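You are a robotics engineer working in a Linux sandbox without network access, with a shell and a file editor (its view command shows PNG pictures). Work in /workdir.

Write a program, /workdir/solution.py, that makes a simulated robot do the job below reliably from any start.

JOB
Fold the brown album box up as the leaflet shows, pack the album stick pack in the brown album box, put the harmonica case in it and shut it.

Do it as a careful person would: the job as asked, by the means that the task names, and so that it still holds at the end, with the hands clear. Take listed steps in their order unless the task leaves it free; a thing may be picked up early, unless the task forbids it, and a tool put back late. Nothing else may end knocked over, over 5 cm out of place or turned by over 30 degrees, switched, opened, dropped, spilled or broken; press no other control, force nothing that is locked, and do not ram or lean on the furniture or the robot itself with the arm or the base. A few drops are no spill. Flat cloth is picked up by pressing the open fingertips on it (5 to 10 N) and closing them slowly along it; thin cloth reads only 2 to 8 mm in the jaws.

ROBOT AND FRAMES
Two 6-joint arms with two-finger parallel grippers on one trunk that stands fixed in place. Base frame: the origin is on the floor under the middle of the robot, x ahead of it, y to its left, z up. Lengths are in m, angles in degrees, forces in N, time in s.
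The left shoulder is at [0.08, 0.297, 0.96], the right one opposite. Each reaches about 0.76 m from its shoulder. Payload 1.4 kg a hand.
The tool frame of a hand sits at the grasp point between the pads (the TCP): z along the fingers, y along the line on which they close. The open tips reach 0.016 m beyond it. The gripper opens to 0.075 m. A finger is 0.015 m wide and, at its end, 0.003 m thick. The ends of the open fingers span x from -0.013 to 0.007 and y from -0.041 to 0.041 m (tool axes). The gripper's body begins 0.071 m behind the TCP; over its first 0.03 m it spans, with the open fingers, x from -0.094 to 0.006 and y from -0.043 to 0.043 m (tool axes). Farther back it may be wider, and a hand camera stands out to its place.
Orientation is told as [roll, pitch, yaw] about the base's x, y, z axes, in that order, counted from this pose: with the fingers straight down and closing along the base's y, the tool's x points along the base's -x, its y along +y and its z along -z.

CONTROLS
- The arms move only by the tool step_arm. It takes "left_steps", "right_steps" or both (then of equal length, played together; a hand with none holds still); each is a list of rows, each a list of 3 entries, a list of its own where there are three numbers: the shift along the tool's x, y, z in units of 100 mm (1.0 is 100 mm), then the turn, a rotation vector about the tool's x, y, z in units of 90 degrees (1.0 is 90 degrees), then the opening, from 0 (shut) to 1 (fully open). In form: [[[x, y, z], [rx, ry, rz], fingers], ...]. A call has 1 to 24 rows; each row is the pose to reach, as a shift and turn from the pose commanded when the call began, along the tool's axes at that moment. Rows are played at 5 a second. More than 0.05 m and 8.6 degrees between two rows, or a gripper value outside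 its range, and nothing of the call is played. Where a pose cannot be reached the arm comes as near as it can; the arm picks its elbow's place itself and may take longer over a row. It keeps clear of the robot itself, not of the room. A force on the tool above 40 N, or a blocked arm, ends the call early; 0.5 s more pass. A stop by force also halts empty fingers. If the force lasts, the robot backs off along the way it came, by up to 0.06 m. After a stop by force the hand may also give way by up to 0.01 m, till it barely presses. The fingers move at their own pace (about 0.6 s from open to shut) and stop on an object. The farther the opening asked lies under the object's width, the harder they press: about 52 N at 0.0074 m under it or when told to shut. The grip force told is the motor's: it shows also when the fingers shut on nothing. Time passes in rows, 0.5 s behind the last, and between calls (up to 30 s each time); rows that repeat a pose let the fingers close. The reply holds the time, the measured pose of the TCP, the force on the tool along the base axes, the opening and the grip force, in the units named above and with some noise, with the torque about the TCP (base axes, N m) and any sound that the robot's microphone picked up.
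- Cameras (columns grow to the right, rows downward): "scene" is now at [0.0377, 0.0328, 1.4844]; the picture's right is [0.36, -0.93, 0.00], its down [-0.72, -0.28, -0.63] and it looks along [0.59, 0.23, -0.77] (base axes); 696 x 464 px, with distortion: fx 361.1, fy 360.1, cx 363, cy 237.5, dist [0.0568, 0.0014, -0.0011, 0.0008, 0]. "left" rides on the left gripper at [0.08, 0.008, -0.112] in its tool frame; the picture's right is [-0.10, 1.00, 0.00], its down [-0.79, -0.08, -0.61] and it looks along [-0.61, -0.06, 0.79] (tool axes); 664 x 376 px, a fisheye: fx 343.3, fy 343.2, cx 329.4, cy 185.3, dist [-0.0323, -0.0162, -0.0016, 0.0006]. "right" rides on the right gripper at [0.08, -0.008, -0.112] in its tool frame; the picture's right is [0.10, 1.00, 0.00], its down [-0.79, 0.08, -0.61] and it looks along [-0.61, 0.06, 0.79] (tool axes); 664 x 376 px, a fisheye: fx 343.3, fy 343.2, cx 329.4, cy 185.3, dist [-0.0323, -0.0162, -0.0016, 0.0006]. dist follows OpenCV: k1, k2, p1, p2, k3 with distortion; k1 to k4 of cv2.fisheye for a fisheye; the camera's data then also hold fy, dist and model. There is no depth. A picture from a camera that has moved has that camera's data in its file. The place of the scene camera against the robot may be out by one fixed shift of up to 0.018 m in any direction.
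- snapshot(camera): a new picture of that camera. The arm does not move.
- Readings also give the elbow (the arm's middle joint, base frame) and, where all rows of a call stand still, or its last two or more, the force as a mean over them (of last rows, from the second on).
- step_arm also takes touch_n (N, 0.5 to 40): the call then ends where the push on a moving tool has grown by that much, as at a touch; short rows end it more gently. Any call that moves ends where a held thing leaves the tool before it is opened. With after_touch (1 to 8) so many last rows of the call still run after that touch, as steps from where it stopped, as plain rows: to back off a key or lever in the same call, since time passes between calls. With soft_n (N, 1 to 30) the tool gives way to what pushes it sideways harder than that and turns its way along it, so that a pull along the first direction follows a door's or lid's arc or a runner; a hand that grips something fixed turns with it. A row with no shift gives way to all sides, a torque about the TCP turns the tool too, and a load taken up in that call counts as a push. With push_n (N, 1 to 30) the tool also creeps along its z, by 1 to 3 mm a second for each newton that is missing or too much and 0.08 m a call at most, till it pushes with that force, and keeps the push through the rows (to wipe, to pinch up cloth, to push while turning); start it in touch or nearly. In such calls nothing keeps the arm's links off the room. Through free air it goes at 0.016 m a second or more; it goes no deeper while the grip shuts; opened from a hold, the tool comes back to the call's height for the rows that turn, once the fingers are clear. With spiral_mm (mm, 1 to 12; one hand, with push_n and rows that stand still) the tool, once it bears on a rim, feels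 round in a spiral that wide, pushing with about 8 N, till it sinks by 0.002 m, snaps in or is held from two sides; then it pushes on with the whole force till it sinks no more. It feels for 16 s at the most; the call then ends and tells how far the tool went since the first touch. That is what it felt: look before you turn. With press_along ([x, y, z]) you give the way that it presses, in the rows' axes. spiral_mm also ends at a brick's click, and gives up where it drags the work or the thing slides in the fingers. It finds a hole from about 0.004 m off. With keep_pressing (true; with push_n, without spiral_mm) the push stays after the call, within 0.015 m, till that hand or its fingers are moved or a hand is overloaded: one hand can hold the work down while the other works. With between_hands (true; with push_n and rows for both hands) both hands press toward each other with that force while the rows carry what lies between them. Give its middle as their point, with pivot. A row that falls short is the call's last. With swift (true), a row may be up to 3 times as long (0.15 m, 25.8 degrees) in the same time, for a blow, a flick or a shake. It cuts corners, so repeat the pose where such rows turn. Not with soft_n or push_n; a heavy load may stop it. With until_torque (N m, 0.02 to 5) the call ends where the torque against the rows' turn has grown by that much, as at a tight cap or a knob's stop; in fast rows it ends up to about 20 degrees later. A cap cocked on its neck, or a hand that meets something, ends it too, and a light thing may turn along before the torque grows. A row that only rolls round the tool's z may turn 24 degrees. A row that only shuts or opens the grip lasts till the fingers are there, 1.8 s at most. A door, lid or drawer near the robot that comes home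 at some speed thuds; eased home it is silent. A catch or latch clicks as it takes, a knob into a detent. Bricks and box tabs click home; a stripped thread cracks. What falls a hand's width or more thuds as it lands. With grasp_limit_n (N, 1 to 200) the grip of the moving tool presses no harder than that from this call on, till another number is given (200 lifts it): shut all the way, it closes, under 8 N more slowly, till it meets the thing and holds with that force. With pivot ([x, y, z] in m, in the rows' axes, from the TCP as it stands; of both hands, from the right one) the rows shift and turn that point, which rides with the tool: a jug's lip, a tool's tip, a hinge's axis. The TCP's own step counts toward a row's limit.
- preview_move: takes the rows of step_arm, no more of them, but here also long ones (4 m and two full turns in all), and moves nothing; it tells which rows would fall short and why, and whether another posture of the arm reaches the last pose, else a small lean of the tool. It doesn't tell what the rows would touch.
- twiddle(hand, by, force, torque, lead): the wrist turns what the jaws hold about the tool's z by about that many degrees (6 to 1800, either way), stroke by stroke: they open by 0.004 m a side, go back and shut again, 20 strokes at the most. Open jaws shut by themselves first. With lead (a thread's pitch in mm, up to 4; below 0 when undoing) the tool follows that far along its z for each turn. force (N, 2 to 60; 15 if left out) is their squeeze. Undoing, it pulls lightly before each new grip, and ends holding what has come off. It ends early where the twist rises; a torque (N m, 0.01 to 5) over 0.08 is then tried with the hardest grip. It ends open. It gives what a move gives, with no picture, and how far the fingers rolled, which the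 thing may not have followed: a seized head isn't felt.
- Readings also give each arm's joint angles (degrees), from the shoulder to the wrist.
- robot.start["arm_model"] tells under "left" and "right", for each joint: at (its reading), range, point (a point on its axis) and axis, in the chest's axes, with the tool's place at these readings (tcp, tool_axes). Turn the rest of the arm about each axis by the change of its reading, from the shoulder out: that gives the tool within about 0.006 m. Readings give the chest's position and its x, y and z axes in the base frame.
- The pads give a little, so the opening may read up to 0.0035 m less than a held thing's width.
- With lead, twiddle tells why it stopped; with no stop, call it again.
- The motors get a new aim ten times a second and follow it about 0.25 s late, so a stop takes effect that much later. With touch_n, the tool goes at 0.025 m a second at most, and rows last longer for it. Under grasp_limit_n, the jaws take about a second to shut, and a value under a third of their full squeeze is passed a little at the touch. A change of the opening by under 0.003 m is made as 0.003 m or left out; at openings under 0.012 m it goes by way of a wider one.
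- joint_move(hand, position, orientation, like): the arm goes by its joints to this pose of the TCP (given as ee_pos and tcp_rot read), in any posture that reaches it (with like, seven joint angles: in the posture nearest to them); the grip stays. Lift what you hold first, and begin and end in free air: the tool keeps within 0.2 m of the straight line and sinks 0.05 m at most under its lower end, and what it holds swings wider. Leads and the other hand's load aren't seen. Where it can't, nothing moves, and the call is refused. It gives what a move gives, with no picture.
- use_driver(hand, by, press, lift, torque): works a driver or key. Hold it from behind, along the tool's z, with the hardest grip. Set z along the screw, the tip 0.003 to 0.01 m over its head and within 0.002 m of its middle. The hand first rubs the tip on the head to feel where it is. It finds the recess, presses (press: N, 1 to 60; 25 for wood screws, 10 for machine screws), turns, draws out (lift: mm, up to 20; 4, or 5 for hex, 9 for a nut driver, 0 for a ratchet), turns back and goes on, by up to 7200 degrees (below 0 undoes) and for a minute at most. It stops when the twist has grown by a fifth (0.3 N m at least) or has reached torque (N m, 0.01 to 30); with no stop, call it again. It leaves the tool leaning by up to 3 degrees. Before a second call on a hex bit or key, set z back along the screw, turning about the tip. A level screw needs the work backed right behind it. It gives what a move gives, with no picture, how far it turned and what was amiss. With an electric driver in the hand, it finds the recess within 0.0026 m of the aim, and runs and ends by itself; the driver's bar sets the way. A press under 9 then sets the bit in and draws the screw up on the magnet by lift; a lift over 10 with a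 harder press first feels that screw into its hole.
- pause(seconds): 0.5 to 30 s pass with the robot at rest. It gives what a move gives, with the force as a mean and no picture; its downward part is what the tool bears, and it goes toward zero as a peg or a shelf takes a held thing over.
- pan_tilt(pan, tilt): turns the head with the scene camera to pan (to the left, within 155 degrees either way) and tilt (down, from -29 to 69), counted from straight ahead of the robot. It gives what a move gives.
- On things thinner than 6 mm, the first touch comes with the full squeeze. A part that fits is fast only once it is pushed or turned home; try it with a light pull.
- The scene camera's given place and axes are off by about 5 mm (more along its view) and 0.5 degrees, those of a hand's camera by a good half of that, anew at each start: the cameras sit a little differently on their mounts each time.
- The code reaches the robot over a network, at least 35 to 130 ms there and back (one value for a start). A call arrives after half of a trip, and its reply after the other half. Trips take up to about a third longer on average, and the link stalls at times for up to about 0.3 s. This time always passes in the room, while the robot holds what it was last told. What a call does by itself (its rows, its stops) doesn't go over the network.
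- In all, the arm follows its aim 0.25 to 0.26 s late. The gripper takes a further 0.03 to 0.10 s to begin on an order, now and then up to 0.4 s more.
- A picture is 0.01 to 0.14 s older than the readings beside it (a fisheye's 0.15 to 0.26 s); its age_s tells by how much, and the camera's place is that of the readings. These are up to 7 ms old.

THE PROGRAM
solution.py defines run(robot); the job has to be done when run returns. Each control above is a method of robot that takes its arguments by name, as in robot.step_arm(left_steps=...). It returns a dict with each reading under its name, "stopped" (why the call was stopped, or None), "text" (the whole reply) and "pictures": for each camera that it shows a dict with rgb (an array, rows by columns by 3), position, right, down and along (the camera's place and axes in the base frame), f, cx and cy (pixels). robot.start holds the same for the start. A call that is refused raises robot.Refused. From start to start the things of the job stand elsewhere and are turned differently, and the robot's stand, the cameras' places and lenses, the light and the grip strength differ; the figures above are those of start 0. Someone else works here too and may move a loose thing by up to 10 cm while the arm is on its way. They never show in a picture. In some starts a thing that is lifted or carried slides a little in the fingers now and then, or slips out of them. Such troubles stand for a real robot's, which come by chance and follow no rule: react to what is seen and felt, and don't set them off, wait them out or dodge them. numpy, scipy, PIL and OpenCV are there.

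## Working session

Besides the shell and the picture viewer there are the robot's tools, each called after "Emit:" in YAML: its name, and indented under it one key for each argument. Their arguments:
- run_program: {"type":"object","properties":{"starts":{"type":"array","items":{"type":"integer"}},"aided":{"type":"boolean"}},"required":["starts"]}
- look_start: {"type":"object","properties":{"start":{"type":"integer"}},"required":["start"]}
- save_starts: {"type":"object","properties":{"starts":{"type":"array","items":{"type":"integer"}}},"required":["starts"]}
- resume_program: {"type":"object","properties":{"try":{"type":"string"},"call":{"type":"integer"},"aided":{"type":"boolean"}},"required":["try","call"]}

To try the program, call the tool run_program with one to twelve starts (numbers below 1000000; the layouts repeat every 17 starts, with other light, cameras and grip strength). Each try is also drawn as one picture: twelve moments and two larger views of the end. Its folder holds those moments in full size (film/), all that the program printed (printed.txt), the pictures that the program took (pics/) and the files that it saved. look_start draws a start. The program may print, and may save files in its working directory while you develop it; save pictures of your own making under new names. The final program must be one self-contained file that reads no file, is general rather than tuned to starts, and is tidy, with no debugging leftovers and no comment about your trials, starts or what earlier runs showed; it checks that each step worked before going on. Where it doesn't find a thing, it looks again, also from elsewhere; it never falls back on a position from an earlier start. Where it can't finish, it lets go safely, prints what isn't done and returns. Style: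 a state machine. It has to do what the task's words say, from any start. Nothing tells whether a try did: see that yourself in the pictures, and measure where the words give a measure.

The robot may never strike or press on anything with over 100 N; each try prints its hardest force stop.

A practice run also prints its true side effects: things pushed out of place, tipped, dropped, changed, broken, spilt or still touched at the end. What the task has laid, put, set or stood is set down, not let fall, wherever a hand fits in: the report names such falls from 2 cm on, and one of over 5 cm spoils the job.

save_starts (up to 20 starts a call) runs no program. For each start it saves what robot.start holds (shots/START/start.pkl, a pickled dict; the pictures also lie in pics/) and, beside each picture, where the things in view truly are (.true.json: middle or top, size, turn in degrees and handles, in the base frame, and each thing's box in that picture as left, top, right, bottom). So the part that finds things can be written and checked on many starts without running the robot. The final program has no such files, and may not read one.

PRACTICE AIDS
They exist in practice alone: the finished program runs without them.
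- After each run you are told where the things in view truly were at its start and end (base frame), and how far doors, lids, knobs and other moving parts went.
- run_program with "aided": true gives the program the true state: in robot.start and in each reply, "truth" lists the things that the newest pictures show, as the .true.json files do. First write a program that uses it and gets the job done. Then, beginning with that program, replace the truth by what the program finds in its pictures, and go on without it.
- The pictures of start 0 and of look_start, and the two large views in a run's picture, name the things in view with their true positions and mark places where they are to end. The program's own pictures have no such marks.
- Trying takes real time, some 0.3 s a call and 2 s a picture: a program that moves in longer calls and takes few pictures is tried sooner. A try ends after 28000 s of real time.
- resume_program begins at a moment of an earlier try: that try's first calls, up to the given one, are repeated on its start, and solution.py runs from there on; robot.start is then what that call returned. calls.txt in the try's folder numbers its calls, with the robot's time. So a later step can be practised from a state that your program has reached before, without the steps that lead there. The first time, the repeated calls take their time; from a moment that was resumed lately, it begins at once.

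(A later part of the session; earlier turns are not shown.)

```bash
cd /workdir/dev; cat src/65_bench.py; cat /tmp/mock/7/log.txt | grep -v "^ *[0-9]" | tail -40
```

```text
# ---------------------------------------------------------------- the robot at its table

class Trouble(Exception):
    """A step cannot be finished."""


class Setback(Exception):
    """A step has to be begun anew."""


class Bench:
    """Looking, moving the hands through free air and sliding the box."""

    def __init__(self, robot):
        self.rig = Rig(robot)
        self.belief, self.arms = self.rig.belief, self.rig.arms
        self.site = self.planner = None
        self.loose = []         # the items that still lie on the table
        self.unsure = {}        # the range in which each crease may be that was worked since the last look
        self.locked = ()        # the creases that can move no more
        self.watcher = None     # the arm that took the last look, if nothing was touched since

    def angle(self, crease):
        return self.belief.angles()[crease]

    def obstacles(self, but=None):
        """Points on the tops of the things on the table."""
        return np.vstack([CARD.points(self.belief.frames(), slice(1, None, 9))]
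                         + [item.top() for item in self.loose if item is not but])

    def leeway(self, p, R, width, but=None):
        """How far a hand at these poses is, in mm, from the things on the table."""
        middles, radii = hand_balls(p, R, width)
        apart = middles[..., None, :] - self.obstacles(but)
        apart[..., 2] = np.maximum(apart[..., 2], 0)
        return (np.minimum(np.linalg.norm(apart, axis=-1).min(-1), self.site.clearance(middles)) - radii).min(-1) * 1000

    def headroom(self, arm, p, R, width):
        """How far a hand at these poses is, in mm, from the table, the things on it and the other hand."""
        other = next(a for a in self.arms.values() if a is not arm)
        (middles, radii), (others, sizes) = hand_balls(p, R, width), hand_balls(*other.tool(), other.width)
        apart = (np.linalg.norm(middles[..., None, :] - others, axis=-1) - sizes).min(-1)
        return np.minimum(self.leeway(p, R, width),
                          (np.minimum(apart, middles[..., 2] - TABLE) - 0.02 - radii).min(-1) * 1000)

    def travel(self, arm, pose):
        """Takes a hand to a pose by the lowest way that is clear."""
        def links(pose, up=0.0, back=0.0):
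            home = unit((ROOT[arm.hand] - pose.tcp) * (1, 1, 0))
            q = self.belief.link_angles(arm.hand, pose.tcp + EZ * up + home * back, pose.R)[0]
            return np.clip(q, JOINT_LOW + (1, 1, 18, 1, 1, 1), JOINT_HIGH - 1)

        here, rated = arm.here(), []
        for up, back in ((0, 0), (0.03, 0), (0.07, 0.01), (0.12, 0.04), (0.17, 0.08)):
            path = [links(here), links(here, up, back), links(pose, up, back), links(pose)]
            path = path if up else path[::3]
            samples = np.vstack([np.linspace(a, b, 3 + joint_rows(arm.hand, a, b)) for a, b in zip(path, path[1:])])
            p, R = (np.array(part) for part in zip(*[self.belief.true_link(arm.hand, q) for q in samples]))
            room = self.headroom(arm, p, R, max(pose.width, arm.width)) if self.site else np.full(2, 99)
            rated.append((min(room.min() - min(room[0] - 4, room[-1] - 4, 30), 0), -up, path))
            if rated[-1][0] == 0:
                break
        return arm.swing(max(rated, key=lambda r: r[:2])[2], pose.aim)

    def park(self, arm):
        heading = 56 * np.sign(ROOT[arm.hand][1])
        pose = Pose(ROOT[arm.hand] + (*polar(0.27, heading), 0.06), facing(heading, 15), FULL_OPEN)
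        return np.linalg.norm(arm.here().at - pose.at) < 0.04 or self.travel(arm, pose)

    def park_both(self):
        """Parks the hands; one that finds the other in its way goes again."""
        for arm in [arm for arm in self.arms.values() if not self.park(arm)]:
            self.park(arm)

    def let_go(self):
        """Stops pushing, opens both hands where they are, and takes them back, up and away."""
        low = {arm: [arm.here()] for arm in self.arms.values() if arm.here().at[2] < TABLE + 0.13}
        for arm in self.arms.values():
            arm.lead = np.zeros(3)
        if low:
            self.rig.move(low)
        for arm in reversed(low):
            here = arm.here()
            loose, back = here.but(width=min(here.width + 0.02, FULL_OPEN)), here.at - here.R[:, 2] * 0.04
            arm.glide(loose, dwell=3, grasp_limit_n=200)
            arm.glide(loose.but(at=back), loose.but(at=(*back[:2], max(back[2], TABLE + 0.1))))
        self.park_both()

    def call_on(self, *hands):
        """Parks the hand that is not needed; gives the first of those that are."""
        for hand, arm in self.arms.items():
            if hand not in hands and not self.park(arm):
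                self.park_both()
        return self.arms[hands[0]]

    def touched(self, **unsure):
        """Notes that the card was handled, and between which angles these creases may now stand."""
        self.watcher = None
        self.belief.loosen(self.belief.part["box"], (4, 4, 2))
        for crease, angle in self.belief.angles().items():
            if crease not in self.locked:
                self.belief.loosen(self.belief.slot(crease), 1.5 if abs(angle) > 3 else 0.2)
        for crease, (low, likely, high) in unsure.items():
            self.belief.reset(self.belief.slot(crease), likely, 4)
            self.unsure[crease] = (low, high)

    def glance(self, arm, span=0.03, turn=4, doubting=False):
        """Measures the card with a hand's camera where it is, if need be doubting all creases; tells whether it was found."""
        view = self.rig.view(arm.hand)
        standing = {crease: (angle - 22, angle + 22) for crease, angle in self.belief.angles().items()
                    if angle > 30 and crease not in self.locked}
        found = locate(self.belief, view, self.unsure, span, turn) \
            or doubting and locate(self.belief, view, {**standing, **self.unsure}, span, turn)
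        if found:
            self.watcher, self.unsure = arm, {}
        return found

    def look(self, arm, pose):
        """Measures the card with a hand's camera at this pose; where that fails, from higher up and with the head's."""
        if self.watcher is arm and np.linalg.norm(arm.here().tcp - pose.tcp) < 0.025 \
                and np.linalg.norm(rotvec(arm.here().R.T @ pose.R)) < 12:
            return
        self.belief.loosen(self.belief.part["box"], (1, 1, 0.3))
        before = self.belief.box
        for up, span, turn in ((0, 0.03, 4), (0.05, 0.06, 12)):
            self.travel(arm, pose.but(at=pose.at + EZ * up))
            if self.glance(arm, span, turn, up > 0):
                if np.linalg.norm((self.belief.box - before) * (1, 1, 3)) > 35:
                    raise Setback
                return
        self.park_both()
        self.belief.loosen(self.belief.part["box"], (15, 15, 6))
        if not any(locate(self.belief, view, self.unsure, 0.15, 40) for view in self.head_views()):
            raise Trouble("the box is not found as it should be")
        raise Setback

    def tell_apart(self, arm, guesses):
        """Finds which of several guesses at the creases is right, with a hand's camera if one is given and will do."""
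        self.touched()
        self.unsure = {}
        if arm and best_guess(self.belief, self.rig.view(arm.hand), guesses, 0.04, 6):
            return
        if not any(best_guess(self.belief, view, guesses, *search)
                   for view in self.head_views() for search in ((0.03, 4), (0.14, 32))):
            raise Trouble("the box is not found as it should be")

    def head_views(self):
        """Pictures of the table by the head's camera, each from another direction."""
        for pan, tilt in ((20, 52), (0, 48), (38, 56), (-12, 45)):
            self.rig.call("pan_tilt", pan=pan, tilt=tilt)
            self.rig.call("pause", seconds=0.5)
            yield self.rig.view("scene")

    def spot_items(self, items, view):
        """Measures items in a picture; tells whether all of them were in it."""
        return all([item.find(view, self.belief.camera(view)[0], self.site.table) for item in items])

    def get_ready(self, arm, kind, way):
        """Looks at the card from where a stroke begins; gives that stroke."""
        self.look(arm, kind(self.belief.frames(), *way).outline[0])
        return kind(self.belief.frames(), *way)

    def walls(self):
        """The sides that stand high enough to be taken hold of."""
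        return [side for side in ("side L", "side R") if self.angle(side) > 65]

    def grip_for(self, route):
        """A way to hold the box that takes it far along a route, and for how many of its stops; None if there is none."""
        for kind, choices in ((WallHolder, [self.walls()]), (Dragger, [])):
            role = Role(ROOT, kind, *choices, *kind.WAYS)
            for cast in list(role.strokes):
                above = kind(self.belief.frames(), *cast[0][1]).outline[0]
                if self.leeway(above.tcp, above.R, above.width) < 0:
                    del role.strokes[cast]
            for count in range(len(route), 1, -1) if role.strokes else ():
                rating, ((hand, way),) = role.best(self.site, route[:count])
                if rating > 4:
                    return kind, hand, way, count
        return None

    def slide_box(self, route, kind, hand, way, count):
        """Slides the box along a route, as far as one grip takes it."""
        arm = self.call_on(hand)
        grip = self.get_ready(arm, kind, way)
        if np.linalg.norm((self.belief.box - route[0]) * (1, 1, 3)) > 25:
            return
        grip.take(arm)
        stops = route[:count] + np.linspace(self.belief.box - route[0], 0, count)
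        grips = [kind(CARD.frames(stop, self.belief.angles()), *way) for stop in stops[1:]]
        arm.glide(*[grip.sliding(unit((stops[-1] - stops[0]) * (1, 1, 0))) for grip in grips], speed=0.1, spin=30, dwell=2)
        grips[-1].leave(arm)
        self.belief.reset(self.belief.part["box"], stops[-1], (5, 5, 4))
        self.touched()
        self.get_ready(arm, kind, way)

    def route_for(self, steps):
        return self.planner.route(steps, self.belief.box, self.belief.angles(), self.loose)

    def make_room(self, steps):
        """Slides the box, if need be, till the first of the steps can be done; gives each role's arm and way."""
        for tried in range(7):
            rating, cast = steps[0].best(self.site, [self.belief.box])
            rating, grip = min(rating, max(self.site.footing(self.belief.box[None])[0] * 1000 + 12, 1)), None
            if rating <= 0 or rating < 7 and self.walls() and tried < 3:
                if self.loose and not tried:
                    self.spot_items(self.loose, self.rig.view("scene"))
                route, promised = self.route_for(steps)
                grip = promised >= max(rating + 4, 3) and self.grip_for(route)
            if grip:
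                self.slide_box(route, *grip)
            elif rating > 0:
                self.call_on(*[hand for hand, _ in cast])
                return [(self.arms[hand], way) for hand, way in cast]
            else:
                break
        raise Trouble("there is no place for the box where the hands can work on it")
== survey 0 call 0 t=0 
== calibrate 0 call 5 t=7 
== sides 0 call 22 t=39 
ROOM [('l', 'side R', 0, 1, -20)] '14') [436.1 165.   16.7]
== sides 1 call 35 t=58 
ROOM [('l', 'side R', 0, 1, -20)] '14') [436.1 165.   16.7]
== sides 2 call 46 t=76 
ROOM [('l', 'side R', 0, 1, -20)] '14') [436.1 165.   16.7]
== sides 3 call 56 t=92 
ROOM [('l', 'side R', 0, 1, -20)] '14') [436.1 165.   16.7]
== sides 4 call 66 t=114 
PLACE [436.1 165.   16.7] -> [440.  300.  -25.3] 11 12 cpu 8
ROOM [('l', 'side L', 25, 1, 0)] '12') [440.  300.  -25.3]
== sides 5 call 90 t=149 
ROOM [('l', 'side L', 25, 1, 0)] '12') [440.  300.  -25.3]
== sides 6 call 101 t=167 
ROOM [('l', 'side L', 25, 1, 0)] '12') [440.  300.  -25.3]
== sides 7 call 111 t=183 
ROOM [('l', 'side L', 25, 1, 0)] '12') [440.  300.  -25.3]
== sides 8 call 121 t=205 
== ears 0 call 121 t=205 
ROOM [('l', 'front ear L', -1, 0)] '25') [440.  300.  -25.3]
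== ears 1 call 133 t=238 
ROOM [('l', 'front ear R', 1, 0)] '16') [440.  300.  -25.3]
== ears 2 call 144 t=268 
PLACE [440.  300.  -25.3] -> [440.  180.   28.7] 12 15 cpu 3
ROOM [('l', 'back ear L', -1, 0)] '19') [440.  300.  -25.3]
== ears 3 call 155 t=298 
PLACE [440.  300.  -25.3] -> [440.  180.   34.7] 13 19 cpu 0
PLACE [440.  300.  -25.3] -> [440.  180.   34.7] 13 19 cpu 0
ROOM [('l', 'back ear R', 1, 0)] '19') [440.  180.   34.7]
== ears 4 call 176 t=340 
== front 0 call 176 t=340 
PLACE [440.  180.   34.7] -> [440.  180.   34.7] 2 -35 cpu 0
TROUBLE there is no place for the box where the hands can work on it
END t=347 
```

```bash
cd /workdir/dev; cat src/55_strokes.py
```

```text
class Pitcher(WallHolder):
    """Holds a side wall and pitches the box, so that its front comes off the table."""

    WAYS = (("side L", "side R"), [48], [-1], range(0, 25, 5))      # clear of the inner wall and of the back ear

    @property
    def outline(self):
        return [self.pose(0, WIDE, 55), self.pose(0, press=14), self.pose(self.pitch)]

    @property
    def duet(self):
        return [self.pose(self.pitch)] * 2 + [self.pose(0, press=14)] * 4

    @property
    def pitch(self):
        """The pitch that lifts the front crease by half the base's depth."""
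        return np.arcsin(HALF_Y / (HALF_Y + self.hinge)) / RAD

    def front_crease(self, pitch):
        return polar(HALF_Y + self.hinge, pitch) - (HALF_Y + self.hinge, 0)


class Roller(Straddle):
    """Pushes the front wall up and rolls its inner wall over the ears and down into the box."""

    WAYS = ((0, 35, -35), (1, -1), range(-25, 26, 5))
    # The inner fingertip's place, the hand's tilt, the gap, the push inward and the push down.
    OVER = ((-11, 83, -31, 68, 3, 0), (-23, 79, -31, 68, 5, 2), (-32, 72, -31, 68, 4.5, 3.5))
    ASTRIDE = (-38, 68, -31, 47, 4.5, 4.5)
    DOWN = ((-43, 57, -21, 48, 3.5, 6), (-43, 48, -13, 46, 3.5, 7), (-39, 40, -8, 40, 3.5, 9), (-32, 31, -3, 33, 3, 10),
            (-30, 18, 0, 30, 3, 10), (-27, 7, 0, 27, 3, 8))

    def __init__(self, frames, along, flip, lean):
        super().__init__(frames, "front", along, flip, lean)
        self.cost += abs(along) / 10 + 99 * (flip * lean > 10)       # else the hand's body would sit on the wall

    @property
    def outline(self):
        return [self.vantage()] + self.duet

    @property
    def duet(self):
        return [self.tip((80, 100), -35), self.tip((-10, 165), -20)] + [
            self.station(*station) for station in (self.ASTRIDE, self.DOWN[1], self.DOWN[-1])] + [self.pinch(0)]

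    def vantage(self):
        return self.pose((10, 120), 0, 0, WIDE)

    def tip(self, place, tilt, gap=0, **loads):
        return self.pose(place, -gap / 2 - 1.5, tilt, gap, **loads)

    def station(self, out, up, tilt, gap, inward, press):
        return self.tip((out, up), tilt, gap, inward=inward, press=press)

    @staticmethod
    def behind(front, slope, along):
        """The place behind the inner wall when the front wall and itself have these slopes."""
        return polar(48.9, front) + polar(6.5, front + 0.25 * (slope - front)) + polar(along, slope) + polar(3, slope - 90)

    def raise_wall(self, arm, holder, hold):
        """Gets behind the front while the other hand pitches the box, and stands it up as the box comes level."""
        rig, taken, crease = arm.rig, holder.here().at, hold.front_crease(hold.pitch)
        holder.glide(*[hold.pose(p, press=1) for p in np.linspace(0, hold.pitch, 6)], spin=25)
        start = crease + polar(107, hold.pitch - 2) - polar(30, 65)
        middle, last = crease + self.behind(65, 70, 28), self.behind(78, 86, 30)
        arm.glide(self.tip(start + (45, 50), -35), self.tip(start + (16, 0), -35))
        for pose in (self.tip((start + middle) / 2 + 5, -35, inward=0.2), self.tip(middle, -30, inward=0.4),
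                     self.tip(crease + last, -20, inward=0.7)):
            rig.follow({arm: pose}, 0.008, speed=0.04)
        pitches = np.linspace(hold.pitch, 0, 16)[1:]
        rig.move({arm: [self.tip(hold.front_crease(p) + last, -20, inward=1) for p in pitches],
                  holder: [hold.pose(p, press=1) for p in pitches]}, speed=0.2)
        self.origin = self.origin + (holder.here().at - taken) * (1, 1, 0)
        holder.glide(hold.pose(0, press=14))
        arm.lead = np.zeros(3)
        shut, opened = self.tip(last, -20, inward=1), self.station(8, 85, -31, 68, 1, 0)
        arm.glide(*[shut.towards(opened, k) for k in np.linspace(0, 1, 9)[1:]])

    def inner_tip(self, arm):
        return self.measure(arm, -arm.width * 500 - 1.5)

    def come_up(self, arm, height):
        """Brings the open hand up to a front that is half raised already."""
        arm.glide(self.station(110, 100, -31, 68, 0, 0), self.station(100, 62, -31, 68, 0, 0),
                  self.station(50, 68, -31, 68, 0, 0))
        arm.glide(self.station(15, height, -31, 68, 0.7, 0), speed=0.04)

    def bend_over(self, arm, firmness):
        """Takes the inner wall over the ears, leaning harder where it holds back; tells whether it was felt to go."""
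        for out, up, tilt, gap, inward, press in self.OVER:
            for extra in range(5):
                arm.glide(self.station(out, up, tilt, gap, inward * firmness + extra, press * firmness), speed=0.04)
                short = self.inner_tip(arm)[0] - out
                if short < 7:
                    break
            if abs(short) > 17:
                return False
        return True

    def roll_down(self, arm, fresh):
        """Takes the inner wall down into the box, pressing harder where it holds back; tells whether it went."""
        arm.glide(self.station(*self.ASTRIDE), dwell=2, speed=0.03)
        if fresh and self.inner_tip(arm)[1] < 55:
            return False
        stuck = 0
        for out, up, tilt, gap, inward, press in self.DOWN:
            for extra in range(4):
                arm.glide(self.station(out, up, tilt, gap - 2 * extra, inward, press + 3 * extra), speed=0.04)
                if self.inner_tip(arm)[1] < up + 7:
                    stuck = 0
                    break
            else:
                stuck += 1
            if stuck > 1:
                break
        return not stuck

    def roll(self, arm, holder, hold, front, bend):
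        """Rolls the wall into the box from these angles of its foot and its top; tells whether it is pinched there."""
        if front < 40:
            self.raise_wall(arm, holder, hold)
        else:
            holder.glide(hold.pose(0, press=14))
            self.come_up(arm, 80 if bend < 60 else 68)
        return (bend >= 60 or self.bend_over(arm, np.interp(bend, (8, 20), (1, 0.5)))) \
            and self.roll_down(arm, bend < 15) and self.clamp(arm)

    def pinch(self, gap):
        return self.pose((1.5, 2), max(gap, 9) / 2, 0, max(gap, 9), press=3, inward=3 * (gap > 15),
                         squeeze=max(9 - gap, 0))

    def clamp(self, arm):
        """Pinches the two walls together at their foot; tells whether they are between the fingers."""
        arm.glide(self.pinch(19), dwell=2)
        arm.glide(self.pinch(0), dwell=5)
        self.origin = self.origin + self.out * (self.measure(arm)[0] + 3) / 1000
        return arm.width > 0.0045

    def lock(self, arm, other, presser):
        """Eases the pinch while the other hand presses on the wall's top, till the tabs click into their slots."""
        for press in (16, 22, 26, 30):
            other.glide(presser.pose(press=press), speed=0.02, dwell=2)
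            for gap in (10, 13, 0):
                if arm.rig.clicks < 2:
                    arm.glide(self.pinch(gap), dwell=4)
            if arm.rig.clicks >= 2:
                break
        other.glide(presser.pose(press=1), presser.pose(60))
        arm.glide(self.pose((-3, 5), 0, 0, 28), dwell=2)
        arm.glide(self.pose((-3, 75), 0, 0, 28))


class Presser:
    """Presses on one end of the front wall's top with the shut fingertips."""

    WAYS = ((-75, 75), (-90, -70), range(5, 50, 10))

    def __init__(self, frames, x, heading, lean):
        self.at = on_card(frames, x, 5 - HALF_Y, WALL + 4)
        self.R = frames[0][0] @ rot(EY * np.sign(x) * lean) @ facing(heading)
        self.cost = lean / 15 + abs(heading + 90) / 7

    @property
    def outline(self):
        return [self.pose(60), self.pose(press=22)]

    @property
    def duet(self):
        return self.outline

    def pose(self, up=0, press=0):
        return Pose(self.at + EZ * up / 1000, self.R, 0, TIP - EX * 0.003, -EZ * press)


class Packer:
    """Holds an item by its long sides; the hand may lean along the item."""

    WAYS = ((0, 180), range(-20, 45, 5))

    def __init__(self, frames, item, turn, lean):
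        self.item, self.lean, self.cost = item, lean, abs(lean) / 10
        self.berth = Footing(on_card(frames, item.berth, 0, 0), bearing(frames[0][0][:, 1]) + turn)

    @property
    def outline(self):
        return [self.vantage(self.berth), self.pose(self.berth, 70, WIDE), self.pose(self.berth, THICK)]

    def vantage(self, footing):
        pose = self.pose(footing, 0, WIDE)
        back = pose.R @ (0.02, 0, -0.075)
        return pose.but(at=pose.at + back + EZ * (0.07 - back[2]))

    def pose(self, footing, up, spare=0, press=0, shut=False):
        """The fingertips are at the item when that stands `up` mm over this footing."""
        return Pose(footing.place + EZ * (up + 7) / 1000, facing(footing.turn, self.lean),
                    min(self.item.size[1] + spare / 1000, FULL_OPEN), push=-EZ * press, aim=0 if shut else None)

    def holds(self, arm):
        return abs(arm.width - self.item.size[1]) < 0.006

    def take(self, arm):
        footing = self.item.footing
        arm.glide(self.pose(footing, 35, 20), self.pose(footing, 0, 20), speed=0.05)
        arm.glide(self.pose(footing, 0, 3), dwell=1)
        arm.glide(self.pose(footing, 0, shut=True), dwell=8, grasp_limit_n=25)
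        return self.holds(arm)

    def way(self, hand, start, obstacles):
        """Poses that take the item from this footing to over its berth, no higher than it and the hand need."""
        places = np.linspace(start.place, self.berth.place, 16)
        turns = np.linspace(*[wrap(end.turn - bearing(end.place - ROOT[hand])) for end in (start, self.berth)], 16)
        footings = [Footing(place, turn + bearing(place - ROOT[hand])) for place, turn in zip(places, turns)]
        ups = []
        for footing in footings:
            pose = self.pose(footing, 0)
            middles, radii = hand_balls(pose.tcp, pose.R, pose.width)
            feet, reach = np.vstack([middles - EZ * radii[:, None], footing.place]), np.append(radii + 0.025, 0.085)
            apart = obstacles[:, None] - feet
            ups.append(apart[np.linalg.norm(apart[..., :2], axis=-1) < reach][:, 2].max(initial=0) * 1000 + 13)
        return [self.pose(footing, up, shut=True) for footing, up in zip(footings, ndimage.maximum_filter1d(ups, 3))]

    def carry(self, arm, obstacles):
        """Sets the item down at its berth, or back where it was if the way is barred; tells whether it got there."""
        way = self.way(arm.hand, self.item.footing, obstacles)
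        for part in (way[:1], way[1:8], way[8:], [self.pose(self.berth, 14, shut=True)]):
            went = arm.glide(*part, speed=0.1)
            if not self.holds(arm):
                return False
            if not went:
                arm.glide(*[self.pose(self.item.footing, up, shut=True) for up in (70, 11)])
                arm.glide(self.pose(self.item.footing, 0, press=3, shut=True), speed=0.02)
                return False
        arm.glide(self.pose(self.berth, THICK, press=3, shut=True), speed=0.02)
        return self.holds(arm)

    def release(self, arm):
        here = arm.here().but(width=min(self.item.size[1] + 0.014, FULL_OPEN))
        arm.glide(here, dwell=3, grasp_limit_n=200)
        arm.glide(here.but(at=(*here.at[:2], TABLE + 0.08)))


class Puller:
    """Draws an item nearer with the shut fingertips pressed on its top."""

    WAYS = [(lean, roll) for lean in range(0, 64, 7) for roll in (0, 90, -90) if roll or lean < 45]

    def __init__(self, hand, item, lean, roll):
        self.hand, self.item, self.lean, self.roll = hand, item, lean, roll

    def pose(self, place, up=0, press=0, pull=(0, 0, 0)):
        R = facing(bearing(place - ROOT[self.hand]), self.lean, self.roll)
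        return Pose((*place[:2], TABLE + self.item.size[2] + up / 1000), R, 0,
                    TIP - np.sign(R[2].round(2)) * (0.005, 0.003, 0), pull - EZ * press)

    def draw(self, arm, goal):
        start = self.item.footing.place
        arm.glide(self.pose(start, 35), self.pose(start, 10))
        arm.glide(self.pose(start, press=4), speed=0.02)
        arm.glide(*[self.pose(at, press=4, pull=unit(goal - start) * 1.5) for at in np.linspace(start, goal, 6)],
                  speed=0.05)
        arm.glide(self.pose(goal), self.pose(goal, 50))


class Closer(Straddle):
    """Lifts the lid and brings it over; `total` is the lid's fold plus that of the back wall."""

    AJAR = 149
    WAYS = ((1, -1), range(-25, 26, 5))

    def __init__(self, frames, flip, lean):
        super().__init__(frames, "back", 0, flip, lean)
        self.low = Straddle(frames, "back", 0, flip, flip * min(flip * lean, 5))        # keeps its body off the table
        self.reach, self.proud = 48, 0      # where the finger bears at last: how far in, and how far off the lid

    @property
    def outline(self):
        return [self.pose((200, 120), 0, -15, WIDE), self.entry(0, 0), self.tip((220, 3), -50), self.under(193, 30),
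                self.under(193, 68), self.under(50, 28), self.behind(90, 12, 75), self.tip((-43, 93), -33, WIDE)] \
            + self.duet

    @property
    def duet(self):
        return [self.astride(self.AJAR)] * 2

    def tip(self, place, tilt, gap=0, **loads):
        return (self.low if place[1] < 20 else self).pose(place, -gap / 2 - 3, tilt, gap, **loads)

    def under(self, radius, slope, force=0):
        """The fingertips are this far from the foot of the back wall, and push it round."""
        return self.tip(polar(radius, slope), -50, inward=force * sin(slope), press=-force * cos(slope))

    def behind(self, back, lid, along, force=0):
        """The fingertips push on the lid, this far from its crease."""
        total = back + lid
        return self.tip(polar(48.9, back) + polar(along, total) + polar(THICK / 2, total - 90),
                        np.interp(total, (70, 100), (-50, -45)), inward=force * sin(total), press=-force * cos(total))

    def lid_height(self, total):
        return 48.9 - (self.reach * sin(total) + THICK / 2) / cos(total)

    def astride(self, total, inward=1, press=3):
        """One finger bears on the lid, and the other backs the back wall."""
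        return self.tip((-self.reach, self.lid_height(total) + self.proud), -45,
                        min((self.reach + 2) / cos(45) - 3, WIDE), inward=inward, press=press)

    def entry(self, back, lid):
        """Where the hand begins: behind the back wall if that stands up, or else beyond the lid's end."""
        return self.under(100, 28) if back + lid > 62 else self.tip(polar(48.9, back) + polar(196, back + lid) + (0, 40), -50)

    def pry(self, arm):
        """Feels for the table beyond the lid's end, and slides under that end just clear of it, lest the tips jam."""
        for place in ((234, 18), (224, 10)):
            arm.rig.follow({arm: self.tip(place, -50)}, 0.012)
        arm.glide(self.tip((220, 0), -50, press=1), speed=0.02, dwell=1)
        floor = self.measure(arm, -3)[1]
        for _ in range(3):
            out = min(self.measure(arm, -3)[0], 218)
            if arm.glide(self.tip((out, floor + 0.5), -50), self.tip((193, floor + 1), -50, inward=1), speed=0.02):
                break
        arm.rig.follow({arm: self.tip((192, 12), -50, inward=1)}, 0.008, speed=0.03)
        arm.lead = np.zeros(3)

    def lift(self, arm, slope):
        """Lifts the lid till its end clears the hand's body, and slides down to its root; yields whether each move went."""
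        if slope < 10:
            self.pry(arm)
        else:
            yield arm.glide(self.under(240, slope - 8), self.under(190, slope - 8))
        yield arm.glide(*[self.under(190, angle, 1.2) for angle in np.linspace(max(slope, 10), 68, 6)], speed=0.06)
        yield arm.glide(self.under(100, 58))

    def sweep(self, arm, back, lid):
        """Stands the back wall up before it bends the lid, as else the wings would run into the ears."""
        if back + lid <= 62:
            yield from self.lift(arm, back + 0.75 * lid)
        root = np.clip(52 - lid, 4, 25)
        yield arm.glide(self.under(64, root + 2), self.under(45, root), speed=0.05)
        for angle in np.linspace(root + 14, 88, 5):
            yield arm.rig.follow({arm: self.under(45, angle, 4)}, 0.012, speed=0.04)
        arm.lead, lid = np.zeros(3), max(lid, 8)
        yield arm.glide(self.behind(90, lid, 12, 3.5), speed=0.04)
        for fold, along, force in ((12, 75, 2), (24, 75, 3.5), (36, 68, 3.5), (46, 62, 3.5)):
            if fold > lid:
                yield arm.rig.follow({arm: self.behind(90, fold, along, force)}, 0.012)
        for gap in (0, WIDE):
            yield arm.glide(self.tip((-43, 93), -33, gap, inward=3, press=2), speed=0.04, dwell=gap > 0)

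    def settle(self, arm):
        """Presses the lid down till it is ajar, and stops pushing the box; tells whether it went."""
        for total in (143, 147, self.AJAR):
            arm.rig.follow({arm: self.astride(total, 2.5)}, 0.012)
        out, up = self.measure(arm, -arm.width * 500 - 3)
        self.reach, arm.lead = np.clip(-out, 36, 53), arm.lead * EZ
        arm.glide(self.astride(self.AJAR))
        return -out > 32 and up < self.lid_height(self.AJAR) + 12

    def bear(self, arm, total):
        """Notes where the finger is on a lid that is seen to stand at this angle."""
        out, up = self.measure(arm, -arm.width * 500 - 3)
        self.reach = np.clip(-out, 36, 53)
        self.proud = np.clip(up - self.lid_height(total), -8, 8)

    def leave(self, arm):
        arm.lead = np.zeros(3)
        arm.glide(*[self.tip(place, -45, WIDE) for place in ((5 - self.reach, 88), (-15, 105), (30, 110), (90, 110))],
                  speed=0.05)


class Tucker(Straddle):
    """Holds the box down while the lid comes over; then one finger leads the flap in, and the other the lid down."""

    WAYS = Closer.WAYS
    GAP = 40

    def __init__(self, frames, flip, lean):
        super().__init__(frames, "front", 0, flip, lean)

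    @property
    def outline(self):
        return [self.aside(), self.hold(40), self.hold(press=14), self.tip((-10, 138))] + self.duet

    @property
    def duet(self):
        return [self.tip((-15, 53)), self.tip((10, 27), press=7)]

    def tip(self, place, **loads):
        return self.pose(place, self.GAP / 2, -35, self.GAP, **loads)

    def hold(self, up=0, press=0):
        return self.pose((-5, 50 + up), 0, -40, 0, press=press, inward=press / 4)

    def hold_down(self, arm):
        """Sets the shut fingertips on the front wall's top, and only then presses."""
        arm.glide(self.hold(40))
        arm.rig.follow({arm: self.hold(12)}, 0.008)
        arm.glide(self.hold(-2), speed=0.02, dwell=1)
        arm.glide(self.hold(press=14))
        arm.lead = np.zeros(3)

    def aside(self, back=0):
        pose = self.pose((70, 100), 0, -45, 0)
        return pose.but(at=pose.at + pose.R @ (0.04, 0, -back))

    @staticmethod
    def on_flap(back, total, flap):
        """A place on the flap's outer face, near its edge."""
        out, up = polar(48.9, back) + polar(153.1, total) + polar(31, total + flap) + polar(THICK / 2, total + flap - 90)
        return np.array([-out - 2 * HALF_Y, up])

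    def lead(self, arm, closer, stations):
        """Goes through these places with these pushes, which the other hand meets behind the back wall."""
        for place, inward in stations:
            goal = self.tip(place, inward=inward, press=1.5)
            backing = closer.goal.but(at=closer.goal.at - closer.lead, push=self.out * inward)
            arm.rig.move({arm: [goal], closer: [backing]}, speed=0.05)
            arm.catch_up(goal, 0.012)

    def bend(self, arm, closer, back, total, flap):
        above = self.on_flap(back, total - 8, flap)
        arm.glide(self.tip(above + (40, 5)), self.tip(above))
        arm.glide(self.tip(self.on_flap(back, total + 1, flap + 5), press=1), speed=0.04)
        self.lead(arm, closer, (((-4, 100), 1), ((-6, 91), 2.5), ((-12, 83), 3.5), ((-13, 81), 3.5)))

    def lower(self, arm, closer):
        self.lead(arm, closer, (((-14, 79), 3.5), ((-15, 72), 3.5), ((-15.5, 63), 3.5), ((-15.5, 54), 3.5)))
        arm.lead = arm.lead * EZ
        self.lead(arm, closer, (((-9, 57), 1), ((11, 57), 0)))

    def press(self, arm):
        arm.glide(self.tip((10, 27), press=7), speed=0.03)
        arm.rig.call("pause", seconds=10)
        arm.lead = np.zeros(3)
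        arm.glide(self.tip((10, 34)), self.tip((14, 55)), self.aside(), speed=0.04)
```

```bash
cd /workdir/dev; ls /tmp/mock/7/; cat ck.py; sed -n 1,60p mock.py; ls ../runs | grep "start7$\|start24$\|start41$"
```

```text
ck0022.bin
ck0035.bin
ck0046.bin
ck0056.bin
ck0066.bin
ck0090.bin
ck0101.bin
ck0111.bin
ck0121.bin
ck0133.bin
ck0144.bin
ck0155.bin
ck0176.bin
log.txt
solution.py
import sys; sys.path.insert(0,'/workdir/dev')
from lib import *
import glob
def load(path):
    t,p,b=pickle.load(open(path,'rb'))
    class Loader(pickle.Unpickler):
        def persistent_load(self,k): return None if k in('ROBOT','REPLY','NONE') else globals()[k]
    old=Loader(io.BytesIO(zlib.decompress(b))).load()[0]
    job=Job.__new__(Job); i=Bench.__init__; Bench.__init__=lambda *a:None; job.__init__(None); Bench.__init__=i
    vars(job).update({k:v for k,v in vars(old).items() if k!='steps'}); job.planner=Planner(job.site,job.belief.box); return job
"""Kinematic stand-in for the robot, with the card's strokes taken as done: python3 mock.py START [START...]"""
import sys,os,pickle,runpy,json,time,numpy as np,cv2
from scipy.spatial.transform import Rotation
sys.path.insert(0,'/workdir/dev')
from lay import truth,truepose
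class Refused(Exception): pass
class Robot:
    Refused=Refused
    def __init__(s,n,G):
        s.G=G; s.n=n; s.scan=pickle.load(open(f'/workdir/dev/scans/{n}.pkl','rb')); st=s.st=s.scan['start']
        s.cmd={h:(np.array(st[h+'_ee_pos']),G['from_rpy'](st[h+'_tcp_rot'])) for h in('left','right')}; s.w={h:0.075 for h in s.cmd}; s.t=0; s.calls=0
        s.start={'time':0,'text':'','stopped':None,**st}; s.start.pop('truth',0); s.bad=0; s.hold=0
    def reply(s):
        s.calls+=1; r=dict(stopped=None,text='',time=s.t,pictures={})
        for h,(p,R) in s.cmd.items(): r.update({h+'_ee_pos':p.tolist(),h+'_tcp_rot':Rotation.from_matrix(R@s.G['DOWN']).as_euler('xyz',degrees=True).tolist(),h+'_gripper_width':s.w[h],h+'_grip_force':0})
        return r
    def step_arm(s,left_steps=None,right_steps=None,**k):
        for h,rows in(('left',left_steps),('right',right_steps)):
            if not rows: continue
            json.dumps(rows); assert 1<=len(rows)<=24; p0,R0=s.cmd[h]; a,A=p0,R0; worst=(0,)
            for d,v,g in rows:
                p,R=p0+R0@np.array(d)/10,R0@s.G['rot'](np.array(v)*90); assert 0<=g<=1 and np.linalg.norm(p-a)<=0.05 and np.linalg.norm(s.G['rotvec'](A.T@R))<=8.6; a,A=p,R
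                m=s.G['joint_room'](h,p,R)
                if m+2<worst[0]: worst=(m,s.G['inverse'](h,p,R)[0].round())
            if worst[0]: s.bad+=1; s.G['P']('MOCK: out of reach',s.calls+1,h,*worst)
            s.cmd[h]=(p,R); s.w[h]=g*0.075
        s.t+=0.6+0.2*len(left_steps or right_steps); return s.reply()
    def pause(s,seconds): s.t+=seconds+.6; return s.reply()
    def pan_tilt(s,pan,tilt): s.t+=1; return s.reply()
    def snapshot(s,camera):
        return dict(s.reply(),pictures={camera:s.scan['views'][0][0] if camera=='scene' else s.st['pictures'][camera]})
def patch(G,r):
    def locate(b,v,unsure=None,**k): return True
    G['locate']=lambda *a,**k: True; G['Belief'].fit_fingers=lambda *a: True; G['OPT']['save']=False
    view=G['Rig'].view; G['Rig'].view=lambda s,n: view(s,n) if n=='scene' else s.call('snapshot',camera=n)
    def sight(s,item,arm,pose): s.travel(arm,pose); return True
    G['Job'].sight=sight; G['Packer'].holds=lambda *a: True
    def guess(b,v,guesses,*a):
        b.x=b.bent(b.x,{k:g[1] for k,g in guesses[0].items()}); return True
    G['best_guess']=guess; G['Bench'].spot_items=lambda *a: True
    touched=G['Bench'].touched
    def t(s,**u):
        touched(s,**u)
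        if 'front' in u: s.front_done=1
        for k,v in u.items():
            if k[:4] in ('wing','side') and v[1]==75: s.belief.reset(s.belief.slot(k),90 if k[0]=='w' else 86,1)
    G['Bench'].touched=t
    leave=G['Roller'].lock
    def l(s,arm,*a): leave(s,arm,*a); arm.rig.clicks=2
    G['Roller'].lock=l
    for name in ('bend_over','roll_down','clamp'):
        setattr(G['Roller'],name,(lambda f: lambda *a: f(*a) or True)(getattr(G['Roller'],name)))
    if os.environ.get('FAST'): G['Rig'].play=lambda s,plans,**o: fast(s,plans,G,r)
if __name__=='__main__':
    for n in sys.argv[1:]:
        d=f'/tmp/mock/{n}'; os.makedirs(d,exist_ok=True); os.chdir(d); os.system('rm -f *; cp /workdir/solution.py .'); t0=time.time()
        G=runpy.run_path('solution.py'); G=G['run'].__globals__; r=Robot(int(n),G); patch(G,r); G['run'](r); print('mock',n,'time',round(r.t),'calls',r.calls,'oor',r.bad,'cpu',round(time.time()-t0))
017_start7
019_start7
076_start24
077_start41
078_start41
```

```bash
cd /workdir/dev; cat src/50_strokes.py
```

```text
# ---------------------------------------------------------------- strokes that fold the card

WIDE = FULL_OPEN * 1000
LENGTH = {"side": 49.2, "wing": 42.2, "flap": 43.3, "front": 48.9, "back": 48.9}


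def on_card(frames, x, y, z):
    """The place of a point that is given in mm from the middle of the box's base."""
    return frames[1][0] + frames[0][0] @ (x, y, z) / 1000


class Straddle:
    """A hand set across a crease; places are (out, up) in mm from the middle of the crease."""

    def __init__(self, frames, crease, along, flip, lean):
        self.crease, self.along, self.flip = crease, along, flip
        self.length, self.cost = LENGTH[crease.split()[0]], abs(lean) / 3
        _, point, out, _ = PANELS[crease]
        self.out = frames[0][0] @ (*out, 0)
        self.axis = np.cross(self.out, EZ)
        self.origin = on_card(frames, *point, THICK / 2) + self.axis * along / 1000
        self.upright = rot(self.out * lean) @ np.array([-flip * self.axis, flip * self.out, -EZ]).T
        self.corner = -0.0055 * np.sign(self.upright[2, 0].round(2))

    def pose(self, place, aside, tilt, gap, press=0, inward=0, twist=0, squeeze=0):
        """The point of the fingers' end that lies `aside` mm outward of their middle is at `place`."""
        return Pose(self.origin + (self.out * place[0] + EZ * place[1]) / 1000, rot(self.axis * tilt) @ self.upright,
                    gap / 1000, (self.corner, self.flip * aside / 1000, TIP_Z), -EZ * press - self.out * inward,
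                    -self.axis * twist, max(gap - squeeze, 0) / 1000)

    def measure(self, arm, aside=0):
        """The place where such a point of the fingers' end is now."""
        at = arm.here(self.pose((0, 0), aside, 0, 0).point).at - self.origin
        return np.array([at @ self.out, at[2]]) * 1000


class Folder(Straddle):
    """Folds a short panel: the inner finger holds the card down and the outer one works the free edge."""

    PRESS = 17

    def __init__(self, frames, crease, along, flip, lean=0):
        super().__init__(frames, crease, along, flip, lean)
        self.low, self.top = (-4.5, 28) if crease.startswith("side") else (-20, 32)      # the range of the tilt
        R, offset = (part[NAMES.index(PANELS[crease][0])] for part in frames)
        self.afloat = offset + R @ frames[0][0].T @ (self.origin - frames[1][0])     # the crease, when not pressed
        self.slope = np.arcsin((R @ frames[0][0].T @ self.out)[2]) / RAD
        self.cost = min(0.8 * abs(lean) + crease.startswith("side") * abs(along) / 8, 19)

    @property
    def outline(self):
        return [self.vantage(), self.toe((self.length, 55), self.low, 60),
                self.toe((self.length + 8, 0), self.low, 60, press=3), self.heel(24, -2.3, WIDE, press=self.PRESS),
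                self.heel(24, self.top - 6, 70, press=self.PRESS), self.heel(38, self.top, 35, press=self.PRESS)]

    def vantage(self):
        return self.pose((-20, 72 + (self.afloat[2] - self.origin[2]) * 1000), 0, 0, WIDE)

    def edge(self, angle):
        """The lower corner of the panel's free edge."""
        return polar(self.length, angle) + polar(THICK / 2, angle - 90)

    def edge_height(self, angle):
        return (self.afloat[2] - TABLE) * 1000 + self.edge(angle + self.slope)[1]

    def heel(self, depth, tilt, gap, up=0, **loads):
        """The inner finger stands `depth` mm inside the crease."""
        return self.pose((-depth - 3, 1.5 + up), -gap / 2 - 3, tilt, gap, **loads)

    def toe(self, place, tilt, gap, **loads):
        """The outer fingertip is at `place`."""
        return self.pose(place, gap / 2, tilt, gap, **loads)

    def lift(self, arm, angle):
        """Pinches the edge of a panel that lies low against the inner finger, and rocks the hand back on that."""
        reach = self.edge(angle)[0]
        arm.glide(self.toe((reach + 7, 45), -4.5, WIDE), self.toe((reach + 7, 5), -4.5, WIDE))
        arm.glide(self.toe((reach + 7, -1.5), -4.5, WIDE, press=2.5),
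                  self.toe((reach - 2, -1.5), -4.5, WIDE, press=2, inward=1), speed=0.02)
        now = self.measure(arm, WIDE / 2)[0]
        self.origin = self.origin + self.out * min(0, now - reach) / 1000
        depth = WIDE - max(now, reach)
        x, z = self.edge(np.arange(angle, 80.0)) + [[depth + 3], [-1.5]]
        overlap = max(0.0, z[0] + 3)
        spans = np.sqrt(x * x + z * z - overlap ** 2)
        tilts = (np.arctan2(z, x) - np.arctan2(overlap, spans)) / RAD

        def pose(tilt, twist=0.0):
            late = np.clip((tilt - 10) / 18, 0, 1)
            return self.heel(depth, tilt, np.interp(tilt, tilts, spans), press=25 - 7 * late, inward=5 - 4 * late,
                             twist=twist, squeeze=np.interp(tilt, (-2.3, 8, 26), (11, 13, 14)))

        arm.glide(self.heel(depth, -3.5, WIDE, press=3, twist=0.12),
                  self.heel(depth, -2.6, WIDE, press=25, inward=5, twist=0.22))
        arm.glide(pose(-2.6, 0.22), dwell=2, grasp_limit_n=21 if angle < 5 else 16)
        arm.glide(pose(1.5), spin=5)
        arm.glide(pose(6), pose(10), spin=15)
        arm.glide(*[pose(tilt) for tilt in np.linspace(10, self.top, 5)[1:]], spin=25)
        arm.glide(self.heel(depth, self.top, WIDE, press=6), grasp_limit_n=200)
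        arm.glide(self.heel(depth, 0, WIDE, press=1), self.heel(depth, 0, WIDE, 50))

    def scooping_tilt(self, angle):
        return float(np.clip(angle + self.slope - 30 + min((self.afloat[2] - self.origin[2]) * 1000, 8), -22, 0))

    def scoop(self, arm, angle, top=20):
        """Gets the outer finger under the raised edge, closes on the panel and turns it up."""
        height, room, first = (self.afloat[2] - self.origin[2]) * 1000, self.edge_height(angle), self.scooping_tilt(angle)
        self.origin, angle = self.afloat, angle + self.slope
        bite = min((self.length + 4) * sin(angle - first), (room - 1) / cos(first))
        press = 3 if bite * cos(first) > room - 3 else 0

        def pose(a, tilt, spare=0, up=0, **loads):
            sunk = np.clip(self.edge(a)[1] - self.edge(angle)[1], 0, height) - np.interp(a, (65, 100), (0, height + 5))
            gap = (bite * cos(a - tilt) + THICK) / sin(a - tilt)
            return self.toe(self.edge(a) + (spare, -sunk) + polar(up - bite, tilt + 90), tilt, gap + spare, **loads)

        arm.glide(pose(angle, first, 8, 50), pose(angle, first, 8, 8))
        arm.glide(pose(angle, first, 8, press=press), speed=0.03)
        arm.glide(pose(angle, first, press=press), speed=0.02, grasp_limit_n=200)
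        for part in np.split(np.linspace(angle, 90 + top, 25)[1:], 4):
            arm.glide(*[pose(a, max(first, a - 90), squeeze=6, press=press * 0.7) for a in part], speed=0.03)
        rest = self.edge(0.5 * (90 + top))[0]
        back = [self.pose(polar(self.length - bite, 90 + t) + (0, 5), 0, t, 3, squeeze=3) for t in (top / 2, 0, -11)]
        arm.glide(*back, self.toe((rest + 8, 30), -11, 45), self.toe((rest + 12, 64), 0, 55), speed=0.04)

    def iron(self, arm, angle, goal):
        """Folds a half raised panel far over and keeps it there, so that it springs back to upright."""
        depth = min(WIDE - self.edge(angle)[0] - 7, self.length + 6)
        arm.glide(self.heel(depth, -2.3, WIDE, 45), self.heel(depth, -2.3, WIDE, 8))
        arm.glide(self.heel(depth, -2.3, WIDE, press=3), speed=0.02)
        depth = -self.measure(arm, -WIDE / 2 - 3)[0] - 3
        foot = np.array([-depth - 3, 1.5])
        if depth * cos(self.top) < self.length:
            goal = min(goal, 88 + self.top + np.arcsin(depth * cos(self.top) / self.length) / RAD)
        arm.glide(self.heel(depth, -2.3, WIDE, press=self.PRESS),
                  self.heel(depth, -2.3, depth + self.edge(angle)[0] + 3, press=self.PRESS),
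                  grasp_limit_n=8 if angle < 70 else 9.5)
        way = []
        for a in np.append(np.arange(angle, goal - 2, 4), goal):
            tilt = np.clip(max((a - angle) * 0.4, (a - 65) * 0.65) - 1, 0, self.top)
            x, z = self.edge(a) - foot
            span = x * cos(tilt) + z * sin(tilt)
            if a > 90 + tilt:
                tilt = min(tilt, bearing(self.edge(a) * (1 - 9 / self.length) - foot))
                span = ((depth + 3) * sin(a) + 1.5 * cos(a) + 1.5) / sin(a - tilt)
            way.append(self.heel(depth, tilt, span - 3, press=self.PRESS, squeeze=1))
        for k in range(0, len(way), 8):
            arm.glide(*way[k:k + 8])
        arm.rig.call("pause", seconds=6)
        arm.glide(*[self.heel(depth, tilt, gap, press=10) for gap in np.linspace(span - 3, WIDE, 5)[1:]],
                  self.heel(depth, 0, WIDE, press=2), self.heel(depth, 0, WIDE, 66), grasp_limit_n=200)
        return goal


class EarTurner:
    """Takes an ear from above and swings it about its upright crease."""

    def __init__(self, frames, crease, flip, first):
        parent, point, out, _ = PANELS[crease]
        R, offset = (part[NAMES.index(parent)] for part in frames)
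        self.out = R @ (*out, 0)
        self.axis = np.cross(self.out, R[:, 2])
        self.up = self.axis * np.sign(self.axis[2])
        self.origin = offset + R @ (np.sign(point[0]) * 127, point[1], THICK / 2) / 1000
        self.flip, self.first, self.cost = flip, first, first / 4

    @property
    def outline(self):
        return [self.vantage(0), self.pose(85, 30, 45), self.pose(0, 45, 0, self.first)] + [
            self.pose(a, 3) for a in np.linspace(self.first, 156, 5)]

    def vantage(self, angle):
        return self.pose(angle, WIDE, 55, max(angle, self.first))

    def pose(self, angle, gap, up=0, turn=None, squeeze=0, press=0):
        out = rot(self.axis * angle) @ self.out
        x = rot(self.axis * (angle if turn is None else turn)) @ self.out * self.flip
        return Pose(self.origin + (out * (40 + 5 * self.flip) + self.up * up) / 1000,
                    np.array([x, np.cross(-self.up, x), -self.up]).T, gap / 1000, push=-EZ * press,
                    twist=np.cross(self.out * 0.15, EZ * press), aim=max(gap - squeeze, 0) / 1000)

    def swing(self, arm, angle, goal):
        """Swings the ear, and bears on the box's far end meanwhile, lest the box turn along."""
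        first = max(angle, self.first)
        arm.glide(self.pose(angle, 40, 35, first), self.pose(angle, 40, 0, first), dwell=1)
        arm.glide(self.pose((angle + first) / 2, 20, 0, first), self.pose(first, 3, squeeze=3),
                  dwell=2, speed=0.03, grasp_limit_n=200)
        arm.glide(*[self.pose(a, 3, squeeze=3, press=3) for a in np.linspace(first, goal, int((goal - first) / 7.5) + 2)])
        arm.rig.call("pause", seconds=6)
        rest = goal * 0.57
        arm.glide(*[self.pose(a, 3, squeeze=3, press=3) for a in np.linspace(goal, rest, 10)[1:]])
        arm.glide(self.pose(rest, 30), self.pose(rest, 30), self.pose(rest, 30, 45))


class WallHolder:
    """Holds a side wall from above, to slide the box or to pitch it about its back crease."""

    WAYS = ((28, -20), (1, -1), range(-20, 30, 5))

    def __init__(self, frames, side, y, flip, lean):
        R, offset = (part[NAMES.index(side)] for part in frames)
        self.R, self.origin = frames[0][0], frames[1][0]
        self.point = (offset + R @ (np.sign(PANELS[side][1][0]) * 0.125, y / 1000, 0.0015) - self.origin) @ self.R * 1000
        self.axes = rot(-EX * lean) @ np.array([-flip * EY, -flip * EX, -EZ]).T
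        self.cost, self.hinge = abs(lean) / 5, HALF_Y

    @property
    def outline(self):
        return [self.pose(0, WIDE, 55), self.pose(0)]

    def pose(self, pitch, gap=3, up=0, press=0):
        hinge, turn = np.array([0, self.hinge, THICK / 2]), rot(-EX * pitch)
        at = hinge + turn @ (self.point + EZ * up - hinge)
        return Pose(self.origin + self.R @ at / 1000, self.R @ turn @ self.axes, gap / 1000, push=-EZ * press,
                    aim=0 if gap <= 3 else None)

    def sliding(self, heading):
        return self.pose(0)

    def take(self, arm):
        arm.glide(self.pose(0, 32, 40), self.pose(0, 32), dwell=1)
        arm.glide(self.pose(0), dwell=4, grasp_limit_n=200)

    def leave(self, arm):
        arm.glide(self.pose(0, 28), dwell=2)
        arm.glide(self.pose(0, 28, 55))


class Dragger:
    """Presses the open fingertips on the base, to slide a box that has no wall within reach."""

    WAYS = (range(0, 360, 30), (0, 15, 30))

    def __init__(self, frames, heading, lean):
        self.at, self.R, self.cost = on_card(frames, 0, 0, THICK), frames[0][0] @ facing(heading, lean), lean / 5

    @property
    def outline(self):
        return [self.pose(85), self.pose(0, -EZ * 6)]

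    def pose(self, up, push=(0, 0, 0)):
        return Pose(self.at + EZ * up / 1000, self.R, FULL_OPEN, push=push)

    def sliding(self, heading):
        return self.pose(0, 2 * heading - EZ * 6)

    def take(self, arm):
        arm.glide(self.pose(60), self.pose(10))
        arm.glide(self.pose(0, -EZ * 6), speed=0.02)

    def leave(self, arm):
        arm.glide(self.pose(0), self.pose(70))
```

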